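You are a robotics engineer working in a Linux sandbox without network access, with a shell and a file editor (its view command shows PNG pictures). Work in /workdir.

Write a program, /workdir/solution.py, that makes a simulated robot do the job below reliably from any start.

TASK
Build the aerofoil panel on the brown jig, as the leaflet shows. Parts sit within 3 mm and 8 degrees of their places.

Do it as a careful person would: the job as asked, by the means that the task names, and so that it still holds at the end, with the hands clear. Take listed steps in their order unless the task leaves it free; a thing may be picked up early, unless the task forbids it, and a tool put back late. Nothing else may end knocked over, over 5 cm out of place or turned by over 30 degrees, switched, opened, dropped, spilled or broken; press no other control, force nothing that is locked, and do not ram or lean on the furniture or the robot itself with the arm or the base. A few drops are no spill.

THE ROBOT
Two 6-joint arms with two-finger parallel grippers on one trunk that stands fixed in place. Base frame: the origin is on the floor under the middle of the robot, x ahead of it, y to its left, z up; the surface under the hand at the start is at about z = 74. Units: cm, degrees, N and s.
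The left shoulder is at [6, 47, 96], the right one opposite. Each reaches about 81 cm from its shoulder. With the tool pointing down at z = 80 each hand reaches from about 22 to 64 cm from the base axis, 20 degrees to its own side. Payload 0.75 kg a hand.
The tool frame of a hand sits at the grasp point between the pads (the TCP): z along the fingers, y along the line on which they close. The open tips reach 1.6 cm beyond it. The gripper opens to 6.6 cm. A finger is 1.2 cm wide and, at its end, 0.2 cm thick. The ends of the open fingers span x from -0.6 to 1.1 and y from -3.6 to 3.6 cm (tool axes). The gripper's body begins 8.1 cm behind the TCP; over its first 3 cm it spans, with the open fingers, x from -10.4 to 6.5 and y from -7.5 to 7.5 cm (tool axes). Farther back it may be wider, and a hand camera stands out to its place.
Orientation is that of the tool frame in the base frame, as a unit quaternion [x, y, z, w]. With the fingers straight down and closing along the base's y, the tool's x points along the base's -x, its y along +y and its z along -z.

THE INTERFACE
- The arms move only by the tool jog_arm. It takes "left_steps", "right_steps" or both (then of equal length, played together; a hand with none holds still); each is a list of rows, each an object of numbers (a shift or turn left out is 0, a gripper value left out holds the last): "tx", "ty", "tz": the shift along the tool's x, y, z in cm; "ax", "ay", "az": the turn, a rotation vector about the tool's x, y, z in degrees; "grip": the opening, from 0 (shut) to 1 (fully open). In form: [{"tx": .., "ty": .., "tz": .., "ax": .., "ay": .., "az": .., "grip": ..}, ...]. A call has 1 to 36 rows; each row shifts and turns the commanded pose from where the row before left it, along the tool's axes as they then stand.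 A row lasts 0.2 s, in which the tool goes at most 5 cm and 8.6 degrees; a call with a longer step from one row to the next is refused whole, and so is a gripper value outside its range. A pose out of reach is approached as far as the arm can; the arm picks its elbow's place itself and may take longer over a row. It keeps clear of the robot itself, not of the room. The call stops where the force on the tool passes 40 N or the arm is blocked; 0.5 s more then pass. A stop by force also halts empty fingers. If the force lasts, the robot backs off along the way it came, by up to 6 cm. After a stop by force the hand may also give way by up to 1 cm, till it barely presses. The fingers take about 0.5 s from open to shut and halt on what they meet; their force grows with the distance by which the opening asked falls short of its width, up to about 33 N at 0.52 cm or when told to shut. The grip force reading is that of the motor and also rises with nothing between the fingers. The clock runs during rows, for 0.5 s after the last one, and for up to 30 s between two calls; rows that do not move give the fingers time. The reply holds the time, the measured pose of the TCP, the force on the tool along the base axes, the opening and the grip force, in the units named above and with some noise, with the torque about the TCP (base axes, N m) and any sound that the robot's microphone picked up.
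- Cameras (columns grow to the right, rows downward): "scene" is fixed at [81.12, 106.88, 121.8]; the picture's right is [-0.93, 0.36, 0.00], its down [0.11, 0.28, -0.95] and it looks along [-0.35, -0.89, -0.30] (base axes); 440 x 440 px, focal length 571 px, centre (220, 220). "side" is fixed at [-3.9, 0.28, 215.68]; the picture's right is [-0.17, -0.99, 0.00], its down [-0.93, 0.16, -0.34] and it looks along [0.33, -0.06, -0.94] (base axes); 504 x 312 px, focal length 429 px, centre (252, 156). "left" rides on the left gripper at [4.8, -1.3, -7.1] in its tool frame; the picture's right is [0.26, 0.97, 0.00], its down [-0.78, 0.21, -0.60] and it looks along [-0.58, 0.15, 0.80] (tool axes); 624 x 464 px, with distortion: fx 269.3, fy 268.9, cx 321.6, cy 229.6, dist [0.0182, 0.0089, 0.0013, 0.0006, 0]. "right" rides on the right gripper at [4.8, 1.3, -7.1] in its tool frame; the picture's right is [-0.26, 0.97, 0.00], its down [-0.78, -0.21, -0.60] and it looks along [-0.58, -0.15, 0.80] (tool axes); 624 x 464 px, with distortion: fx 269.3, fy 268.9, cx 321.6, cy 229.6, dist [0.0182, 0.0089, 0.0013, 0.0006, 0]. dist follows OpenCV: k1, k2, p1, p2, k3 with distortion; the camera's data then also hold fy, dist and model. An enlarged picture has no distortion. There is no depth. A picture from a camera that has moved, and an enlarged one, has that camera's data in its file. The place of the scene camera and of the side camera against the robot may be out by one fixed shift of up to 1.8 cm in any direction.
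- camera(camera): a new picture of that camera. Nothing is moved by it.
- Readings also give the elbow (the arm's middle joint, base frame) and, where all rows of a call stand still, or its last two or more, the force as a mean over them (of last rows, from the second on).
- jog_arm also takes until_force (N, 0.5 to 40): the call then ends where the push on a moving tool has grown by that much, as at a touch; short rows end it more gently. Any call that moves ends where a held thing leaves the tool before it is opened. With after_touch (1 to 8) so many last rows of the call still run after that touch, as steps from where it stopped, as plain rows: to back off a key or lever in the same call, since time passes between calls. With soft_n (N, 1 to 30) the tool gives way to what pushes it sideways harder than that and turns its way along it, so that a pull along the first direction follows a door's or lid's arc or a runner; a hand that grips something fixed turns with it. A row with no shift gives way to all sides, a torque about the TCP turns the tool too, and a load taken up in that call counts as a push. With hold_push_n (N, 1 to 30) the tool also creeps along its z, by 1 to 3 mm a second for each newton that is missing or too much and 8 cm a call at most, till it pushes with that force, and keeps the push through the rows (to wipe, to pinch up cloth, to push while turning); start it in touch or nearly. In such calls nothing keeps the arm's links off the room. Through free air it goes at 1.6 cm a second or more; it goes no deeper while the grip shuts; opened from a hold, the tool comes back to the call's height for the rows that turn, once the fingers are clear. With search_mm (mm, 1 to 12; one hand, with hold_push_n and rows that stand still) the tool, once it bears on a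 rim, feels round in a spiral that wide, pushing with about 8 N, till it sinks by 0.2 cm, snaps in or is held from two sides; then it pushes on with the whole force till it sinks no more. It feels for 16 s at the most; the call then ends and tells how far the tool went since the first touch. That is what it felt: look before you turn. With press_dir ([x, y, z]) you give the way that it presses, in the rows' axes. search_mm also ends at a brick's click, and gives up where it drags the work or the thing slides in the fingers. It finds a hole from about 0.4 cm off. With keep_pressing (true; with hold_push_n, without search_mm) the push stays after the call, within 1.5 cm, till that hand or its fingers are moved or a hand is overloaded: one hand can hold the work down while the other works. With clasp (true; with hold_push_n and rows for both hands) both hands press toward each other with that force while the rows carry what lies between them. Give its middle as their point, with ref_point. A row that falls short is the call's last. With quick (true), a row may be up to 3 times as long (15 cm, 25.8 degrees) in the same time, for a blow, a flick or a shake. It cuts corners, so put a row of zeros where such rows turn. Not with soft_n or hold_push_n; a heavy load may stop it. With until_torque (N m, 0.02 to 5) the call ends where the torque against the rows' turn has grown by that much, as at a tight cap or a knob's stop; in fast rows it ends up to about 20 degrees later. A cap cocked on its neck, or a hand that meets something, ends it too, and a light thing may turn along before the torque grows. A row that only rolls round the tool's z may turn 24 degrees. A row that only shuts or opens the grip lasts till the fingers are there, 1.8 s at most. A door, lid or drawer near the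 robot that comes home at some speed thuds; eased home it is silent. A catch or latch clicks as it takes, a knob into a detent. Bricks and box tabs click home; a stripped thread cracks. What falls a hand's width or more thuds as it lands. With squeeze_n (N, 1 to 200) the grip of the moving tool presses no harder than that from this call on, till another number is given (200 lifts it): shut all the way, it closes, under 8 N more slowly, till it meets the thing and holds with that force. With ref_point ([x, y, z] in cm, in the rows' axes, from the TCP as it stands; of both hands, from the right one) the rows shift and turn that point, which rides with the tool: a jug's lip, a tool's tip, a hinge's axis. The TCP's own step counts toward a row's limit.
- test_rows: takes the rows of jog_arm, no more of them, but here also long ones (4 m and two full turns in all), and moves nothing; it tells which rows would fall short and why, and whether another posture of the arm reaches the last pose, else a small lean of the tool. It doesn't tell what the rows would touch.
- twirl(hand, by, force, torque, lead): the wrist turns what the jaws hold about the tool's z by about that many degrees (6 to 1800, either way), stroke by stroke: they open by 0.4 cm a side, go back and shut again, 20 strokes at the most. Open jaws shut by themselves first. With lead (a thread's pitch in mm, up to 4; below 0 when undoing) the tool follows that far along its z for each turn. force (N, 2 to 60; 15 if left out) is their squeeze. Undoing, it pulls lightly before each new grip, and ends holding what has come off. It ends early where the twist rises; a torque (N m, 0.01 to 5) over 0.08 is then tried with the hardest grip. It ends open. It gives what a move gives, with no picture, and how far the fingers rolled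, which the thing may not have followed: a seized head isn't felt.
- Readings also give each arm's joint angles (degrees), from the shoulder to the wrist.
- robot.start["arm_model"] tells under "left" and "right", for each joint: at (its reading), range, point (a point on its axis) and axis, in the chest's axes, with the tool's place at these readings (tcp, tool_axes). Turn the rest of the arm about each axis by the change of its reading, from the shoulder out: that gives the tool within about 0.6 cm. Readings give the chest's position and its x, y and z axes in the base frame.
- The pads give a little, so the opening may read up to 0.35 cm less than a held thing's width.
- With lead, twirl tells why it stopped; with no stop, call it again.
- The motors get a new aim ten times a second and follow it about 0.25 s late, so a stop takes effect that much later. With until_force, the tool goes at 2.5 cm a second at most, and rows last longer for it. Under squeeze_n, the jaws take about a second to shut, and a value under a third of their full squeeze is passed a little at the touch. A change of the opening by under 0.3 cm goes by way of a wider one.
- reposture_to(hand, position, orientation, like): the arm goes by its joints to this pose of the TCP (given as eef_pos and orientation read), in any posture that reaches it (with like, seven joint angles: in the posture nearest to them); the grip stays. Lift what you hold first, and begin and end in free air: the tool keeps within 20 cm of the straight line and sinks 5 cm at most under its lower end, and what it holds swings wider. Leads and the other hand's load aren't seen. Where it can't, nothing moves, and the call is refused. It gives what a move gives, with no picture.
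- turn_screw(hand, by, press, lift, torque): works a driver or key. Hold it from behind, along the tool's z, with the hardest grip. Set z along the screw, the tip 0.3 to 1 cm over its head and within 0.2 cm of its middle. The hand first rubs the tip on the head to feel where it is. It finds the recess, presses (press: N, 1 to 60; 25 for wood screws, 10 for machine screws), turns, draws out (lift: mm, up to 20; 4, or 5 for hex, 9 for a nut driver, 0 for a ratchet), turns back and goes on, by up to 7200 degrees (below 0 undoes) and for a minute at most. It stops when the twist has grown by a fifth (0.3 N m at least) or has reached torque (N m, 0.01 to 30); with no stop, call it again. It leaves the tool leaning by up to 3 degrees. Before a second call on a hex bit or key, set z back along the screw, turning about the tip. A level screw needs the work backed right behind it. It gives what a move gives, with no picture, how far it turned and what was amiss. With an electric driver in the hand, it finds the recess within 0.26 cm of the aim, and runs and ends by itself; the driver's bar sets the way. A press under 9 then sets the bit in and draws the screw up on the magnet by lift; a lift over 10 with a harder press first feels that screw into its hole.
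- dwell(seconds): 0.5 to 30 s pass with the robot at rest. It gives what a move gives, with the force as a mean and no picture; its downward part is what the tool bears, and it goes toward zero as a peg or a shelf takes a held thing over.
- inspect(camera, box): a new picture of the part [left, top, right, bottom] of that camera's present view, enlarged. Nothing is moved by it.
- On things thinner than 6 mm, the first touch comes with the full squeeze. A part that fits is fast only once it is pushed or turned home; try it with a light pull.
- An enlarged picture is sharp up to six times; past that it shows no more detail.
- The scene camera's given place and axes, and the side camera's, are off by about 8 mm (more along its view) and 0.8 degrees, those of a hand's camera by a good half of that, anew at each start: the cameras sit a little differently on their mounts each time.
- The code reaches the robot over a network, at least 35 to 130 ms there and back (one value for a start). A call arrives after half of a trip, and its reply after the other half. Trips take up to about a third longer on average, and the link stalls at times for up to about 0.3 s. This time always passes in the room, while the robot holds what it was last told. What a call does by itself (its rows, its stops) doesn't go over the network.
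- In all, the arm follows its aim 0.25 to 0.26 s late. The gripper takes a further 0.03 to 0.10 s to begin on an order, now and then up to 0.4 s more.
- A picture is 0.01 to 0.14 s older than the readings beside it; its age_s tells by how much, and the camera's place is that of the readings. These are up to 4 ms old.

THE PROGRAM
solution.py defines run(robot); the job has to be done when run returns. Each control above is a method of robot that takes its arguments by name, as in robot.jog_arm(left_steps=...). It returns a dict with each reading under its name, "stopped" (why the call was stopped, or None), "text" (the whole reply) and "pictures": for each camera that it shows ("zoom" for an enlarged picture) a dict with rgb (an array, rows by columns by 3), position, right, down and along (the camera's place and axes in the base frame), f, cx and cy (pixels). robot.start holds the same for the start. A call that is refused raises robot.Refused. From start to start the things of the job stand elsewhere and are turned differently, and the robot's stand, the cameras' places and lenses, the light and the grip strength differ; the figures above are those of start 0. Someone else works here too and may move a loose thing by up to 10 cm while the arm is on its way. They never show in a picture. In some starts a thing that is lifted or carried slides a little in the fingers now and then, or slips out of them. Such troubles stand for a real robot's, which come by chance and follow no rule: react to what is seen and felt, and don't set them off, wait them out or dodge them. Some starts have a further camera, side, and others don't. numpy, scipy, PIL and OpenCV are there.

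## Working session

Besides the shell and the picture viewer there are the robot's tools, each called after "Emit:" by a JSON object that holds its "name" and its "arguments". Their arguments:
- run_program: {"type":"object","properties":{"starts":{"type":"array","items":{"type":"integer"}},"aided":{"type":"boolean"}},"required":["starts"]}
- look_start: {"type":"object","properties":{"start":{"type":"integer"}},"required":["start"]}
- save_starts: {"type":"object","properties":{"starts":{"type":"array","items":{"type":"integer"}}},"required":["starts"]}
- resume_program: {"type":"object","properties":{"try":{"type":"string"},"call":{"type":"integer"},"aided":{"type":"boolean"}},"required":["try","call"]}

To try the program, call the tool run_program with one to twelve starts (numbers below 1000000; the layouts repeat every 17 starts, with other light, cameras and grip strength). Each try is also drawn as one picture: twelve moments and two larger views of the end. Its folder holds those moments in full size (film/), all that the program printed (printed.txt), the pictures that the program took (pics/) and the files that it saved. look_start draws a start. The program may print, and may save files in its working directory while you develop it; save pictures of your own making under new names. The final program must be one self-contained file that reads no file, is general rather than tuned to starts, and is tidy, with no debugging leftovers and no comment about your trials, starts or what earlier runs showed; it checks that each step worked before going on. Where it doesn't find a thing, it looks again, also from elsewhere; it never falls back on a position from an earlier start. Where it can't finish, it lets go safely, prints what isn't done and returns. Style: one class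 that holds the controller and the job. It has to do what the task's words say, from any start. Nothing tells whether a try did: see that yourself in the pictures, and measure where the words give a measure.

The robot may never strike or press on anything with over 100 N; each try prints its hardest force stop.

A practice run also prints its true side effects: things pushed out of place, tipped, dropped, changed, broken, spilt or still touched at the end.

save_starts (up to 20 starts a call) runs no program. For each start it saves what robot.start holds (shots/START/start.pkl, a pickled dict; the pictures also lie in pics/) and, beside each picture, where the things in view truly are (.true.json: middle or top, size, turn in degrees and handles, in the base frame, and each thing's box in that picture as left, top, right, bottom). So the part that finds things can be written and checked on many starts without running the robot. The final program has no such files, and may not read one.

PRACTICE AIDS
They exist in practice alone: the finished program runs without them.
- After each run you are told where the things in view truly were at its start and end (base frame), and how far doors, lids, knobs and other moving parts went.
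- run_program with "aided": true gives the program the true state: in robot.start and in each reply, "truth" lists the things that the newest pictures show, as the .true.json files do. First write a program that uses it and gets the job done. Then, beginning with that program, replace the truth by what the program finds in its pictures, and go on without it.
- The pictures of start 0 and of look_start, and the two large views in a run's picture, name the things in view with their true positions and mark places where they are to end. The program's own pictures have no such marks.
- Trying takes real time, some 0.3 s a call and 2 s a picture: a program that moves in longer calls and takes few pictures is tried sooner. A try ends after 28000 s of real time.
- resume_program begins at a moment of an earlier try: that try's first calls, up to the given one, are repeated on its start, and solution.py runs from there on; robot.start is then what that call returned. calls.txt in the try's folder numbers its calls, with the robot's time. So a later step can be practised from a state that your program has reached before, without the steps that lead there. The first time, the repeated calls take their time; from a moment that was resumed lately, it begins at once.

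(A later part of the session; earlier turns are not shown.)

Emit:
{"name": "run_program", "arguments": {"starts": [600,601,602,603,604,605,606,607,608,609,610,611]}}

```text
start 600: the program ran to its end; ended at 1209 s after 812 calls; force stops 0; side effects: none; picture: runs/059_start600/film.png
truly, at the start (base frame, cm): plywood rib middle [48.0, 34.1, 76.3], turned -90.0 degrees; plywood rib middle [48.0, 31.5, 76.3], turned -90.0 degrees; end rib middle [48.0, 28.9, 76.3], turned -90.0 degrees; plywood rib middle [48.0, 26.3, 76.3], turned -90.0 degrees; plywood rib middle [48.0, 23.7, 76.3], turned -90.0 degrees; plywood rib middle [48.0, 21.1, 76.3], turned -90.0 degrees; end rib middle [48.0, 18.5, 76.3], turned -90.0 degrees; plywood rib middle [48.0, 15.9, 76.3], turned -90.0 degrees; spruce spar middle [28.4, -8.0, 75.6], turned -94.0 degrees; spruce spar middle [37.6, -7.8, 74.4], turned -89.0 degrees; carbon tube middle [32.2, -8.0, 75.6], turned -90.0 degrees; foam nose block middle [45.7, -55.2, 75.3], turned 90.0 degrees; foam nose block middle [68.0, -40.4, 75.3], turned -135.0 degrees; foam nose block middle [61.7, -52.9, 75.3], turned 105.0 degrees; foam nose block middle [57.1, -41.9, 75.3], turned 7.0 degrees; foam nose block middle [34.3, -57.7, 75.3], turned -83.0 degrees
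truly, at the end (base frame, cm): plywood rib middle [49.5, -14.9, 76.5], turned -90.0 degrees; plywood rib middle [49.5, -10.3, 76.5], turned -90.0 degrees; end rib middle [49.5, 8.2, 76.5], turned -90.0 degrees; plywood rib middle [49.5, 3.5, 76.5], turned -90.0 degrees; plywood rib middle [49.5, -1.1, 76.5], turned -90.0 degrees; plywood rib middle [49.5, -5.7, 76.5], turned -90.0 degrees; end rib middle [49.5, -24.2, 76.5], turned -90.0 degrees; plywood rib middle [49.5, -19.5, 76.5], turned -90.0 degrees; spruce spar middle [46.0, -7.9, 76.2], turned 90.0 degrees; spruce spar middle [46.0, -8.1, 78.0], turned 90.0 degrees; carbon tube middle [52.2, -7.9, 77.1], turned 90.0 degrees; foam nose block middle [43.2, -3.4, 77.1], turned -90.0 degrees; foam nose block middle [43.3, 1.2, 77.1], turned -90.0 degrees; foam nose block middle [43.3, -12.6, 77.1], turned -90.0 degrees; foam nose block middle [43.3, -21.8, 77.1], turned -90.0 degrees; foam nose block middle [43.2, 5.7, 77.1], turned -90.0 degrees
the fingers did not close on a part
the foam block is not where it was
The panel is built.

start 601: the program ran to its end; ended at 1362 s after 878 calls; force stops 0; side effects: none; picture: runs/059_start601/film.png
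truly, at the start (base frame, cm): plywood rib middle [48.0, 34.1, 76.3], turned -90.0 degrees; plywood rib middle [48.0, 31.5, 76.3], turned -90.0 degrees; end rib middle [48.0, 28.9, 76.3], turned -90.0 degrees; plywood rib middle [48.0, 26.3, 76.3], turned -90.0 degrees; plywood rib middle [48.0, 23.7, 76.3], turned -90.0 degrees; plywood rib middle [48.0, 21.1, 76.3], turned -90.0 degrees; end rib middle [48.0, 18.5, 76.3], turned -90.0 degrees; plywood rib middle [48.0, 15.9, 76.3], turned -90.0 degrees; spruce spar middle [29.1, -8.0, 75.6], turned -90.0 degrees; spruce spar middle [37.9, -8.5, 74.4], turned -91.0 degrees; carbon tube middle [32.2, -8.0, 75.6], turned -90.0 degrees; foam nose block middle [33.8, -30.2, 75.3], turned 108.0 degrees; foam nose block middle [48.2, -33.9, 75.3], turned 1.0 degrees; foam nose block middle [40.7, -33.4, 75.3], turned 91.0 degrees; foam nose block middle [41.9, -40.3, 75.3], turned 7.0 degrees; foam nose block middle [58.6, -39.2, 75.3], turned 179.0 degrees
truly, at the end (base frame, cm): plywood rib middle [49.5, -14.9, 76.5], turned -90.0 degrees; plywood rib middle [49.5, -10.3, 76.5], turned -90.0 degrees; end rib middle [49.5, 8.2, 76.5], turned -90.0 degrees; plywood rib middle [49.5, 3.5, 76.5], turned -90.0 degrees; plywood rib middle [49.5, -1.1, 76.5], turned -90.0 degrees; plywood rib middle [49.5, -5.7, 76.5], turned -90.0 degrees; end rib middle [49.5, -24.2, 76.5], turned -90.0 degrees; plywood rib middle [49.5, -19.5, 76.5], turned -90.0 degrees; spruce spar middle [46.0, -7.9, 76.2], turned 90.0 degrees; spruce spar middle [46.1, -7.9, 78.0], turned 90.0 degrees; carbon tube middle [52.2, -7.9, 77.1], turned 90.0 degrees; foam nose block middle [43.3, -21.8, 77.1], turned -90.0 degrees; foam nose block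 middle [43.2, -12.7, 77.1], turned -90.0 degrees; foam nose block middle [43.2, 1.3, 77.1], turned -90.0 degrees; foam nose block middle [43.2, -3.3, 77.1], turned -90.0 degrees; foam nose block middle [43.2, -17.2, 77.1], turned -90.0 degrees
the fingers did not close on a part
the foam block is not where it was
The panel is built.

start 602: the program ran to its end; ended at 1322 s after 837 calls; force stops 0; side effects: none; picture: runs/059_start602/film.png
truly, at the start (base frame, cm): plywood rib middle [53.0, 29.1, 76.3], turned -90.0 degrees; plywood rib middle [53.0, 26.5, 76.3], turned -90.0 degrees; end rib middle [53.0, 23.9, 76.3], turned -90.0 degrees; plywood rib middle [53.0, 21.3, 76.3], turned -90.0 degrees; plywood rib middle [53.0, 18.7, 76.3], turned -90.0 degrees; plywood rib middle [53.0, 16.1, 76.3], turned -90.0 degrees; end rib middle [53.0, 13.5, 76.3], turned -90.0 degrees; plywood rib middle [53.0, 10.9, 76.3], turned -90.0 degrees; spruce spar middle [34.1, -13.0, 75.6], turned -90.0 degrees; spruce spar middle [40.1, -13.0, 75.6], turned -90.0 degrees; carbon tube middle [37.2, -13.0, 75.6], turned -90.0 degrees; foam nose block middle [32.7, -40.3, 75.3], turned -73.0 degrees; foam nose block middle [43.1, -40.3, 75.3], turned -13.0 degrees; foam nose block middle [56.3, -39.5, 75.3], turned 68.0 degrees; foam nose block middle [45.5, -51.7, 75.3], turned 119.0 degrees; foam nose block middle [42.5, -61.4, 75.3], turned -57.0 degrees
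truly, at the end (base frame, cm): plywood rib middle [54.5, -15.3, 76.5], turned -90.0 degrees; plywood rib middle [54.5, -10.7, 76.5], turned -90.0 degrees; end rib middle [54.5, 3.2, 76.5], turned -90.0 degrees; plywood rib middle [54.5, -6.1, 76.5], turned -90.0 degrees; plywood rib middle [54.5, -1.5, 76.5], turned -90.0 degrees; plywood rib middle [54.5, -19.9, 76.5], turned -90.0 degrees; end rib middle [54.5, -29.2, 76.5], turned -90.0 degrees; plywood rib middle [54.5, -24.5, 76.5], turned -90.0 degrees; spruce spar middle [51.0, -12.9, 76.2], turned 90.0 degrees; spruce spar middle [51.1, -12.9, 78.0], turned 90.0 degrees; carbon tube middle [57.2, -13.1, 77.1], turned 90.0 degrees; foam nose block middle [48.2, -3.7, 77.1], turned -90.0 degrees; foam nose block middle [48.3, -17.7, 77.1], turned -90.0 degrees; foam nose block middle [48.2, -26.8, 77.1], turned -90.0 degrees; foam nose block middle [48.3, -22.2, 77.1], turned -90.0 degrees; foam nose block middle [48.3, 0.9, 77.1], turned -90.0 degrees
The panel is built.

start 603: the program ran to its end; ended at 1353 s after 879 calls; force stops 0; side effects: none; picture: runs/059_start603/film.png
truly, at the start (base frame, cm): plywood rib middle [53.0, 29.1, 76.3], turned -90.0 degrees; plywood rib middle [53.0, 26.5, 76.3], turned -90.0 degrees; end rib middle [53.0, 23.9, 76.3], turned -90.0 degrees; plywood rib middle [53.0, 21.3, 76.3], turned -90.0 degrees; plywood rib middle [53.0, 18.7, 76.3], turned -90.0 degrees; plywood rib middle [53.0, 16.1, 76.3], turned -90.0 degrees; end rib middle [53.0, 13.5, 76.3], turned -90.0 degrees; plywood rib middle [53.0, 10.9, 76.3], turned -90.0 degrees; spruce spar middle [34.1, -13.0, 75.6], turned -90.0 degrees; spruce spar middle [40.1, -13.0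, 75.6], turned -90.0 degrees; carbon tube middle [37.2, -13.0, 75.6], turned -90.0 degrees; foam nose block middle [34.1, -57.5, 75.3], turned 168.0 degrees; foam nose block middle [38.8, -36.0, 75.3], turned -19.0 degrees; foam nose block middle [74.7, -43.2, 75.3], turned 81.0 degrees; foam nose block middle [60.0, -49.8, 75.3], turned 81.0 degrees; foam nose block middle [70.9, -50.5, 75.3], turned -143.0 degrees
truly, at the end (base frame, cm): plywood rib middle [54.5, -15.3, 76.5], turned -90.0 degrees; plywood rib middle [54.5, -10.7, 76.5], turned -90.0 degrees; end rib middle [54.5, 3.2, 76.5], turned -90.0 degrees; plywood rib middle [54.5, -6.1, 76.5], turned -90.0 degrees; plywood rib middle [54.5, -1.5, 76.5], turned -90.0 degrees; plywood rib middle [54.5, -19.9, 76.5], turned -90.0 degrees; end rib middle [54.5, -29.2, 76.5], turned -90.0 degrees; plywood rib middle [54.5, -24.5, 76.5], turned -90.0 degrees; spruce spar middle [51.0, -12.9, 76.2], turned 90.0 degrees; spruce spar middle [51.1, -12.8, 78.0], turned -90.0 degrees; carbon tube middle [57.2, -13.0, 77.1], turned 90.0 degrees; foam nose block middle [48.2, 0.8, 77.1], turned -91.0 degrees; foam nose block middle [48.3, -17.6, 77.1], turned -90.0 degrees; foam nose block middle [48.3, -3.8, 77.1], turned -90.0 degrees; foam nose block middle [48.3, -26.9, 77.1], turned -90.0 degrees; foam nose block middle [48.3, -8.3, 77.1], turned -90.0 degrees
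the fingers did not close on a part
the foam block is not where it was
The panel is built.

start 604: the program ran to its end; ended at 1129 s after 790 calls; force stops 0; side effects: none; picture: runs/059_start604/film.png
truly, at the start (base frame, cm): plywood rib middle [48.0, 29.1, 76.3], turned -90.0 degrees; plywood rib middle [48.0, 26.5, 76.3], turned -90.0 degrees; end rib middle [48.0, 23.9, 76.3], turned -90.0 degrees; plywood rib middle [48.0, 21.3, 76.3], turned -90.0 degrees; plywood rib middle [48.0, 18.7, 76.3], turned -90.0 degrees; plywood rib middle [48.0, 16.1, 76.3], turned -90.0 degrees; end rib middle [48.0, 13.5, 76.3], turned -90.0 degrees; plywood rib middle [48.0, 10.9, 76.3], turned -90.0 degrees; spruce spar middle [29.1, -13.0, 75.6], turned -90.0 degrees; spruce spar middle [35.1, -13.0, 75.6], turned -90.0 degrees; carbon tube middle [32.2, -13.0, 75.6], turned -90.0 degrees; foam nose block middle [36.4, -49.6, 75.3], turned -125.0 degrees; foam nose block middle [60.8, -58.5, 75.3], turned -176.0 degrees; foam nose block middle [38.0, -56.5, 75.3], turned 81.0 degrees; foam nose block middle [48.7, -46.0, 75.3], turned -155.0 degrees; foam nose block middle [48.1, -54.4, 75.3], turned 103.0 degrees
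truly, at the end (base frame, cm): plywood rib middle [49.5, -15.3, 76.5], turned -90.0 degrees; plywood rib middle [49.5, -10.7, 76.5], turned -90.0 degrees; end rib middle [49.5, 3.2, 76.5], turned -90.0 degrees; plywood rib middle [49.5, -1.5, 76.5], turned -90.0 degrees; plywood rib middle [49.5, -6.1, 76.5], turned -90.0 degrees; plywood rib middle [49.5, -19.9, 76.5], turned -90.0 degrees; end rib middle [49.5, -29.2, 76.5], turned -90.0 degrees; plywood rib middle [49.5, -24.5, 76.5], turned -90.0 degrees; spruce spar middle [46.0, -13.0, 76.2], turned -90.0 degrees; spruce spar middle [46.0, -12.8, 78.0], turned -90.0 degrees; carbon tube middle [52.2, -13.0, 77.1], turned -90.0 degrees; foam nose block middle [43.3, -3.7, 77.1], turned -90.0 degrees; foam nose block middle [43.3, -8.3, 77.1], turned -90.0 degrees; foam nose block middle [43.2, 0.9, 77.1], turned -90.0 degrees; foam nose block middle [43.1, -22.3, 77.1], turned -90.0 degrees; foam nose block middle [43.2, -26.9, 77.1], turned -90.0 degrees
the foam block is not where it was
The panel is built.

start 605: the program ran to its end; ended at 1313 s after 884 calls; force stops 0; side effects: none; picture: runs/059_start605/film.png
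truly, at the start (base frame, cm): plywood rib middle [48.0, 34.1, 76.3], turned -90.0 degrees; plywood rib middle [48.0, 31.5, 76.3], turned -90.0 degrees; end rib middle [48.0, 28.9, 76.3], turned -90.0 degrees; plywood rib middle [48.0, 26.3, 76.3], turned -90.0 degrees; plywood rib middle [48.0, 23.7, 76.3], turned -90.0 degrees; plywood rib middle [48.0, 21.1, 76.3], turned -90.0 degrees; end rib middle [48.0, 18.5, 76.3], turned -90.0 degrees; plywood rib middle [48.0, 15.9, 76.3], turned -90.0 degrees; spruce spar middle [28.0, -8.1, 75.2], turned -96.0 degrees; spruce spar middle [35.1, -8.0, 75.6], turned -90.0 degrees; carbon tube middle [32.2, -8.0, 75.6], turned -90.0 degrees; foam nose block middle [38.3, -58.1, 75.3], turned -9.0 degrees; foam nose block middle [61.8, -47.4, 75.3], turned 93.0 degrees; foam nose block middle [46.4, -48.7, 75.3], turned -149.0 degrees; foam nose block middle [37.6, -38.2, 75.3], turned 34.0 degrees; foam nose block middle [48.2, -32.7, 75.3], turned 7.0 degrees
truly, at the end (base frame, cm): plywood rib middle [49.5, -19.5, 76.5], turned -90.0 degrees; plywood rib middle [49.5, -14.9, 76.5], turned -90.0 degrees; end rib middle [49.5, 8.2, 76.5], turned -90.0 degrees; plywood rib middle [49.5, -10.3, 76.5], turned -90.0 degrees; plywood rib middle [49.5, 3.5, 76.5], turned -90.0 degrees; plywood rib middle [49.5, -1.1, 76.5], turned -90.0 degrees; end rib middle [49.5, -24.2, 76.5], turned -90.0 degrees; plywood rib middle [49.5, -5.7, 76.5], turned -90.0 degrees; spruce spar middle [46.0, -8.0, 76.2], turned 90.0 degrees; spruce spar middle [46.1, -7.8, 78.0], turned 90.0 degrees; carbon tube middle [52.2, -7.9, 77.1], turned 90.0 degrees; foam nose block middle [43.2, 1.3, 77.1], turned -90.0 degrees; foam nose block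 middle [43.3, -3.3, 77.1], turned -90.0 degrees; foam nose block middle [43.2, -17.3, 77.1], turned -90.0 degrees; foam nose block middle [43.3, -12.7, 77.1], turned -90.0 degrees; foam nose block middle [43.3, -21.8, 77.1], turned -90.0 degrees
The panel is built.

start 606: the program ran to its end; ended at 1335 s after 868 calls; force stops 0; side effects: none; picture: runs/059_start606/film.png
truly, at the start (base frame, cm): plywood rib middle [48.0, 34.1, 76.3], turned -90.0 degrees; plywood rib middle [48.0, 31.5, 76.3], turned -90.0 degrees; end rib middle [48.0, 28.9, 76.3], turned -90.0 degrees; plywood rib middle [48.0, 26.3, 76.3], turned -90.0 degrees; plywood rib middle [48.0, 23.7, 76.3], turned -90.0 degrees; plywood rib middle [48.0, 21.1, 76.3], turned -90.0 degrees; end rib middle [48.0, 18.5, 76.3], turned -90.0 degrees; plywood rib middle [48.0, 15.9, 76.3], turned -90.0 degrees; spruce spar middle [25.5, -11.4, 74.4], turned -90.0 degrees; spruce spar middle [35.1, -8.0, 75.6], turned -90.0 degrees; carbon tube middle [32.2, -8.0, 75.6], turned -90.0 degrees; foam nose block middle [38.6, -53.0, 75.3], turned 3.0 degrees; foam nose block middle [69.1, -39.3, 75.3], turned 17.0 degrees; foam nose block middle [50.4, -52.1, 75.3], turned -120.0 degrees; foam nose block middle [44.1, -33.7, 75.3], turned 31.0 degrees; foam nose block middle [52.7, -34.9, 75.3], turned -104.0 degrees
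truly, at the end (base frame, cm): plywood rib middle [49.5, -19.5, 76.5], turned -90.0 degrees; plywood rib middle [49.5, -14.9, 76.5], turned -90.0 degrees; end rib middle [49.5, 8.2, 76.5], turned -90.0 degrees; plywood rib middle [49.5, -10.3, 76.5], turned -90.0 degrees; plywood rib middle [49.5, 3.5, 76.5], turned -90.0 degrees; plywood rib middle [49.5, -1.1, 76.5], turned -90.0 degrees; end rib middle [49.5, -24.2, 76.5], turned -90.0 degrees; plywood rib middle [49.5, -5.7, 76.5], turned -90.0 degrees; spruce spar middle [46.1, -7.9, 78.0], turned -90.0 degrees; spruce spar middle [46.0, -7.9, 76.2], turned -90.0 degrees; carbon tube middle [52.2, -7.8, 77.1], turned 90.0 degrees; foam nose block middle [43.3, 1.2, 77.1], turned -90.0 degrees; foam nose block middle [43.3, 5.8, 77.1], turned -90.0 degrees; foam nose block middle [43.3, -12.6, 77.1], turned -90.0 degrees; foam nose block middle [43.3, -3.3, 77.1], turned -90.0 degrees; foam nose block middle [43.3, -21.8, 77.1], turned -90.0 degrees
the fingers did not close on a part
the foam block is not where it was
The panel is built.

start 607: the program ran to its end; ended at 1058 s after 728 calls; force stops 0; side effects: none; picture: runs/059_start607/film.png
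truly, at the start (base frame, cm): plywood rib middle [48.0, 34.1, 76.3], turned -90.0 degrees; plywood rib middle [48.0, 31.5, 76.3], turned -90.0 degrees; end rib middle [48.0, 28.9, 76.3], turned -90.0 degrees; plywood rib middle [48.0, 26.3, 76.3], turned -90.0 degrees; plywood rib middle [48.0, 23.7, 76.3], turned -90.0 degrees; plywood rib middle [48.0, 21.1, 76.3], turned -90.0 degrees; end rib middle [48.0, 18.5, 76.3], turned -90.0 degrees; plywood rib middle [48.0, 15.9, 76.3], turned -90.0 degrees; spruce spar middle [29.1, -8.0, 75.6], turned -90.0 degrees; spruce spar middle [36.6, -4.5, 75.2], turned -96.0 degrees; carbon tube middle [32.2, -8.0, 75.6], turned -90.0 degrees; foam nose block middle [48.4, -37.5, 75.3], turned 100.0 degrees; foam nose block middle [54.5, -47.7, 75.3], turned -70.0 degrees; foam nose block middle [43.0, -49.9, 75.3], turned -137.0 degrees; foam nose block middle [28.3, -41.5, 75.3], turned -1.0 degrees; foam nose block middle [59.1, -35.6, 75.3], turned 87.0 degrees
truly, at the end (base frame, cm): plywood rib middle [49.5, -19.5, 76.5], turned -90.0 degrees; plywood rib middle [49.5, -14.9, 76.5], turned -90.0 degrees; end rib middle [49.5, 8.2, 76.5], turned -90.0 degrees; plywood rib middle [49.5, -10.3, 76.5], turned -90.0 degrees; plywood rib middle [49.5, 3.5, 76.5], turned -90.0 degrees; plywood rib middle [49.5, -1.1, 76.5], turned -90.0 degrees; end rib middle [49.5, -24.2, 76.5], turned -90.0 degrees; plywood rib middle [49.5, -5.7, 76.5], turned -90.0 degrees; spruce spar middle [46.0, -8.0, 76.2], turned 90.0 degrees; spruce spar middle [43.2, -38.1, 74.4], turned 0.0 degrees; carbon tube middle [32.2, -8.0, 75.6], turned -90.0 degrees; foam nose block middle [43.3, -17.2, 77.1], turned -90.0 degrees; foam nose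 block middle [43.3, -21.9, 77.1], turned -90.0 degrees; foam nose block middle [43.2, -12.7, 77.1], turned -90.0 degrees; foam nose block middle [43.3, 1.2, 77.1], turned -90.0 degrees; foam nose block middle [43.2, 5.8, 77.1], turned -90.0 degrees
there is no room for the right hand at a pose
there is no room for the right hand at a pose
there is no room for the right hand at a pose
there is no room for the right hand at a pose
there is no room for the right hand at a pose
there is no room for the right hand at a pose
there is no room for the right hand at a pose
there is no room for the right hand at a pose
there is no room for the right hand at a pose
there is no room for the right hand at a pose
there is no room for the right hand at a pose
there is no room for the right hand at a pose
there is no room for the right hand at a pose
gave up on the spruce spar
Not done: spruce spar (part 18), carbon tube (part 19), pitot block (part 20)

start 608: the program ran to its end; ended at 1212 s after 800 calls; force stops 0; side effects: none; picture: runs/059_start608/film.png
truly, at the start (base frame, cm): plywood rib middle [48.0, 34.1, 76.3], turned -90.0 degrees; plywood rib middle [48.0, 31.5, 76.3], turned -90.0 degrees; end rib middle [48.0, 28.9, 76.3], turned -90.0 degrees; plywood rib middle [48.0, 26.3, 76.3], turned -90.0 degrees; plywood rib middle [48.0, 23.7, 76.3], turned -90.0 degrees; plywood rib middle [48.0, 21.1, 76.3], turned -90.0 degrees; end rib middle [48.0, 18.5, 76.3], turned -90.0 degrees; plywood rib middle [48.0, 15.9, 76.3], turned -90.0 degrees; spruce spar middle [29.1, -8.0, 75.6], turned -90.0 degrees; spruce spar middle [36.4, -11.6, 75.6], turned -90.0 degrees; carbon tube middle [32.2, -8.0, 75.6], turned -90.0 degrees; foam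 nose block middle [58.2, -48.7, 75.3], turned 22.0 degrees; foam nose block middle [46.5, -32.6, 75.3], turned 5.0 degrees; foam nose block middle [32.4, -51.1, 75.3], turned -29.0 degrees; foam nose block middle [40.4, -55.1, 75.3], turned -4.0 degrees; foam nose block middle [42.7, -39.5, 75.3], turned 0.0 degrees
truly, at the end (base frame, cm): plywood rib middle [49.5, -14.9, 76.5], turned -90.0 degrees; plywood rib middle [49.5, -10.3, 76.5], turned -90.0 degrees; end rib middle [49.5, 8.2, 76.5], turned -90.0 degrees; plywood rib middle [49.5, 3.5, 76.5], turned -90.0 degrees; plywood rib middle [49.5, -1.1, 76.5], turned -90.0 degrees; plywood rib middle [49.5, -5.7, 76.5], turned -90.0 degrees; end rib middle [49.5, -24.2, 76.5], turned -90.0 degrees; plywood rib middle [49.5, -19.5, 76.5], turned -90.0 degrees; spruce spar middle [46.0, -8.0, 76.2], turned 90.0 degrees; spruce spar middle [46.1, -8.0, 78.0], turned -90.0 degrees; carbon tube middle [52.2, -8.1, 77.1], turned 90.0 degrees; foam nose block middle [43.3, -3.3, 77.1], turned -90.0 degrees; foam nose block middle [43.2, -17.3, 77.1], turned -90.0 degrees; foam nose block middle [43.3, 1.2, 77.1], turned -90.0 degrees; foam nose block middle [43.1, 5.8, 77.1], turned -89.0 degrees; foam nose block middle [43.2, -12.7, 77.1], turned -90.0 degrees
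The panel is built.

start 609: the program ran to its end; ended at 1276 s after 845 calls; force stops 0; side effects: none; picture: runs/059_start609/film.png
truly, at the start (base frame, cm): plywood rib middle [53.0, 29.1, 76.3], turned -90.0 degrees; plywood rib middle [53.0, 26.5, 76.3], turned -90.0 degrees; end rib middle [53.0, 23.9, 76.3], turned -90.0 degrees; plywood rib middle [53.0, 21.3, 76.3], turned -90.0 degrees; plywood rib middle [53.0, 18.7, 76.3], turned -90.0 degrees; plywood rib middle [53.0, 16.1, 76.3], turned -90.0 degrees; end rib middle [53.0, 13.5, 76.3], turned -90.0 degrees; plywood rib middle [53.0, 10.9, 76.3], turned -90.0 degrees; spruce spar middle [34.1, -13.0, 75.6], turned -90.0 degrees; spruce spar middle [40.1, -13.0, 75.6], turned -90.0 degrees; carbon tube middle [37.2, -13.0, 75.6], turned -90.0 degrees; foam nose block middle [48.4, -61.4, 75.3], turned 30.0 degrees; foam nose block middle [57.7, -40.3, 75.3], turned 21.0 degrees; foam nose block middle [40.4, -59.4, 75.3], turned -64.0 degrees; foam nose block middle [61.3, -58.2, 75.3], turned -170.0 degrees; foam nose block middle [54.4, -48.5, 75.3], turned 146.0 degrees
truly, at the end (base frame, cm): plywood rib middle [54.5, -15.3, 76.5], turned -90.0 degrees; plywood rib middle [54.5, -10.7, 76.5], turned -90.0 degrees; end rib middle [54.5, 3.2, 76.5], turned -90.0 degrees; plywood rib middle [54.5, -6.1, 76.5], turned -90.0 degrees; plywood rib middle [54.5, -1.5, 76.5], turned -90.0 degrees; plywood rib middle [54.5, -19.9, 76.5], turned -90.0 degrees; end rib middle [54.5, -29.2, 76.5], turned -90.0 degrees; plywood rib middle [54.5, -24.5, 76.5], turned -90.0 degrees; spruce spar middle [51.0, -12.9, 76.2], turned 90.0 degrees; spruce spar middle [51.1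, -12.9, 78.0], turned 90.0 degrees; carbon tube middle [57.2, -12.9, 77.1], turned 90.0 degrees; foam nose block middle [48.1, -3.7, 77.1], turned -90.0 degrees; foam nose block middle [48.3, -26.8, 77.1], turned -90.0 degrees; foam nose block middle [48.2, 0.9, 77.1], turned -90.0 degrees; foam nose block middle [48.3, -22.3, 77.1], turned -90.0 degrees; foam nose block middle [48.3, -17.7, 77.1], turned -90.0 degrees
The panel is built.

start 610: the program ran to its end; ended at 1454 s after 907 calls; force stops 0; side effects: none; picture: runs/059_start610/film.png
truly, at the start (base frame, cm): plywood rib middle [58.0, 34.1, 76.3], turned -90.0 degrees; plywood rib middle [58.0, 31.5, 76.3], turned -90.0 degrees; end rib middle [58.0, 28.9, 76.3], turned -90.0 degrees; plywood rib middle [58.0, 26.3, 76.3], turned -90.0 degrees; plywood rib middle [58.0, 23.7, 76.3], turned -90.0 degrees; plywood rib middle [58.0, 21.1, 76.3], turned -90.0 degrees; end rib middle [58.0, 18.5, 76.3], turned -90.0 degrees; plywood rib middle [58.0, 15.9, 76.3], turned -90.0 degrees; spruce spar middle [39.1, -8.0, 75.6], turned -90.0 degrees; spruce spar middle [45.1, -8.0, 75.6], turned -90.0 degrees; carbon tube middle [42.2, -8.0, 75.6], turned -90.0 degrees; foam nose block middle [49.1, -43.2, 75.3], turned 100.0 degrees; foam nose block middle [70.0, -31.6, 75.3], turned 56.0 degrees; foam nose block middle [71.2, -50.7, 75.3], turned -61.0 degrees; foam nose block middle [53.0, -34.1, 75.3], turned -147.0 degrees; foam nose block middle [40.2, -34.8, 75.3], turned 8.0 degrees
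truly, at the end (base frame, cm): plywood rib middle [59.5, -19.5, 76.5], turned -90.0 degrees; plywood rib middle [59.5, -14.9, 76.5], turned -90.0 degrees; end rib middle [59.5, -24.2, 76.5], turned -90.0 degrees; plywood rib middle [59.5, -10.3, 76.5], turned -90.0 degrees; plywood rib middle [59.5, -5.7, 76.5], turned -90.0 degrees; plywood rib middle [59.5, 3.5, 76.5], turned -90.0 degrees; end rib middle [59.5, 8.2, 76.5], turned -90.0 degrees; plywood rib middle [59.5, -1.1, 76.5], turned -90.0 degrees; spruce spar middle [56.0, -8.0, 76.2], turned -90.0 degrees; spruce spar middle [56.1, -7.9, 78.0], turned -90.0 degrees; carbon tube middle [62.3, -7.8, 77.2], turned -90.0 degrees; foam nose block middle [53.2, -17.3, 77.1], turned -90.0 degrees; foam nose block middle [53.3, 5.8, 77.1], turned -90.0 degrees; foam nose block middle [53.3, -3.3, 77.1], turned -90.0 degrees; foam nose block middle [53.2, -21.8, 77.1], turned -90.0 degrees; foam nose block middle [53.3, -12.7, 77.1], turned -90.0 degrees
there is no way to bring the foam block to its place
there is no way to bring the foam block to its place
The panel is built.

start 611: the program ran to its end; ended at 1246 s after 817 calls; force stops 0; side effects: none; picture: runs/059_start611/film.png
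truly, at the start (base frame, cm): plywood rib middle [48.0, 29.1, 76.3], turned -90.0 degrees; plywood rib middle [48.0, 26.5, 76.3], turned -90.0 degrees; end rib middle [48.0, 23.9, 76.3], turned -90.0 degrees; plywood rib middle [48.0, 21.3, 76.3], turned -90.0 degrees; plywood rib middle [48.0, 18.7, 76.3], turned -90.0 degrees; plywood rib middle [48.0, 16.1, 76.3], turned -90.0 degrees; end rib middle [48.0, 13.5, 76.3], turned -90.0 degrees; plywood rib middle [48.0, 10.9, 76.3], turned -90.0 degrees; spruce spar middle [26.9, -12.5, 74.4], turned -91.0 degrees; spruce spar middle [35.1, -13.0, 75.6], turned -90.0 degrees; carbon tube middle [32.2, -13.0, 75.6], turned -90.0 degrees; foam nose block middle [57.6, -52.2, 75.3], turned -102.0 degrees; foam nose block middle [37.1, -42.0, 75.3], turned 103.0 degrees; foam nose block middle [28.5, -46.0, 75.3], turned -74.0 degrees; foam nose block middle [62.5, -43.1, 75.3], turned -137.0 degrees; foam nose block middle [53.4, -62.4, 75.3], turned -35.0 degrees
truly, at the end (base frame, cm): plywood rib middle [49.5, -15.3, 76.5], turned -90.0 degrees; plywood rib middle [49.5, -10.7, 76.5], turned -90.0 degrees; end rib middle [49.5, 3.2, 76.5], turned -90.0 degrees; plywood rib middle [49.5, -1.5, 76.5], turned -90.0 degrees; plywood rib middle [49.5, -6.1, 76.5], turned -90.0 degrees; plywood rib middle [49.5, -19.9, 76.5], turned -90.0 degrees; end rib middle [49.5, -29.2, 76.5], turned -90.0 degrees; plywood rib middle [49.5, -24.5, 76.5], turned -90.0 degrees; spruce spar middle [46.1, -12.8, 78.0], turned -90.0 degrees; spruce spar middle [46.0, -12.9, 76.2], turned 90.0 degrees; carbon tube middle [52.2, -13.0, 77.1], turned -90.0 degrees; foam nose block middle [43.1, -8.3, 77.1], turned -90.0 degrees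; foam nose block middle [43.2, -22.3, 77.1], turned -90.0 degrees; foam nose block middle [43.3, 0.8, 77.1], turned -90.0 degrees; foam nose block middle [43.3, -26.9, 77.1], turned -90.0 degrees; foam nose block middle [43.3, -17.7, 77.1], turned -90.0 degrees
the fingers did not close on a part
the foam block is not where it was
The panel is built.
```

```bash
cd /workdir; cp solution.py tmp/solution_059.py; cp -r src tmp/src_059; ls; wc -l src/*.py; ls runs/059_start607; cat runs/059_start607/printed.txt
```

```text
__pycache__
dev
dv.sh
mk.sh
mont.py
pics
rs.py
runs
shots
solution.py
src
start0
tmp
   299 src/a_geom.py
   162 src/b_view.py
   111 src/c_arm.py
   119 src/d_kinds.py
   169 src/d_shapes.py
   360 src/e_core.py
   422 src/f_find.py
   160 src/g_plan.py
   347 src/h_move.py
   195 src/i_job.py
   160 src/x1.py
     5 src/x2.py
    27 src/x3.py
    12 src/x4.py
    31 src/y_debug.py
     4 src/z_run.py
  2583 total
calls.txt
film
film.png
pics
printed.txt
solution.py
there is no room for the right hand at a pose
there is no room for the right hand at a pose
there is no room for the right hand at a pose
there is no room for the right hand at a pose
there is no room for the right hand at a pose
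there is no room for the right hand at a pose
there is no room for the right hand at a pose
there is no room for the right hand at a pose
there is no room for the right hand at a pose
there is no room for the right hand at a pose
there is no room for the right hand at a pose
there is no room for the right hand at a pose
there is no room for the right hand at a pose
gave up on the spruce spar
Not done: spruce spar (part 18), carbon tube (part 19), pitot block (part 20)
```

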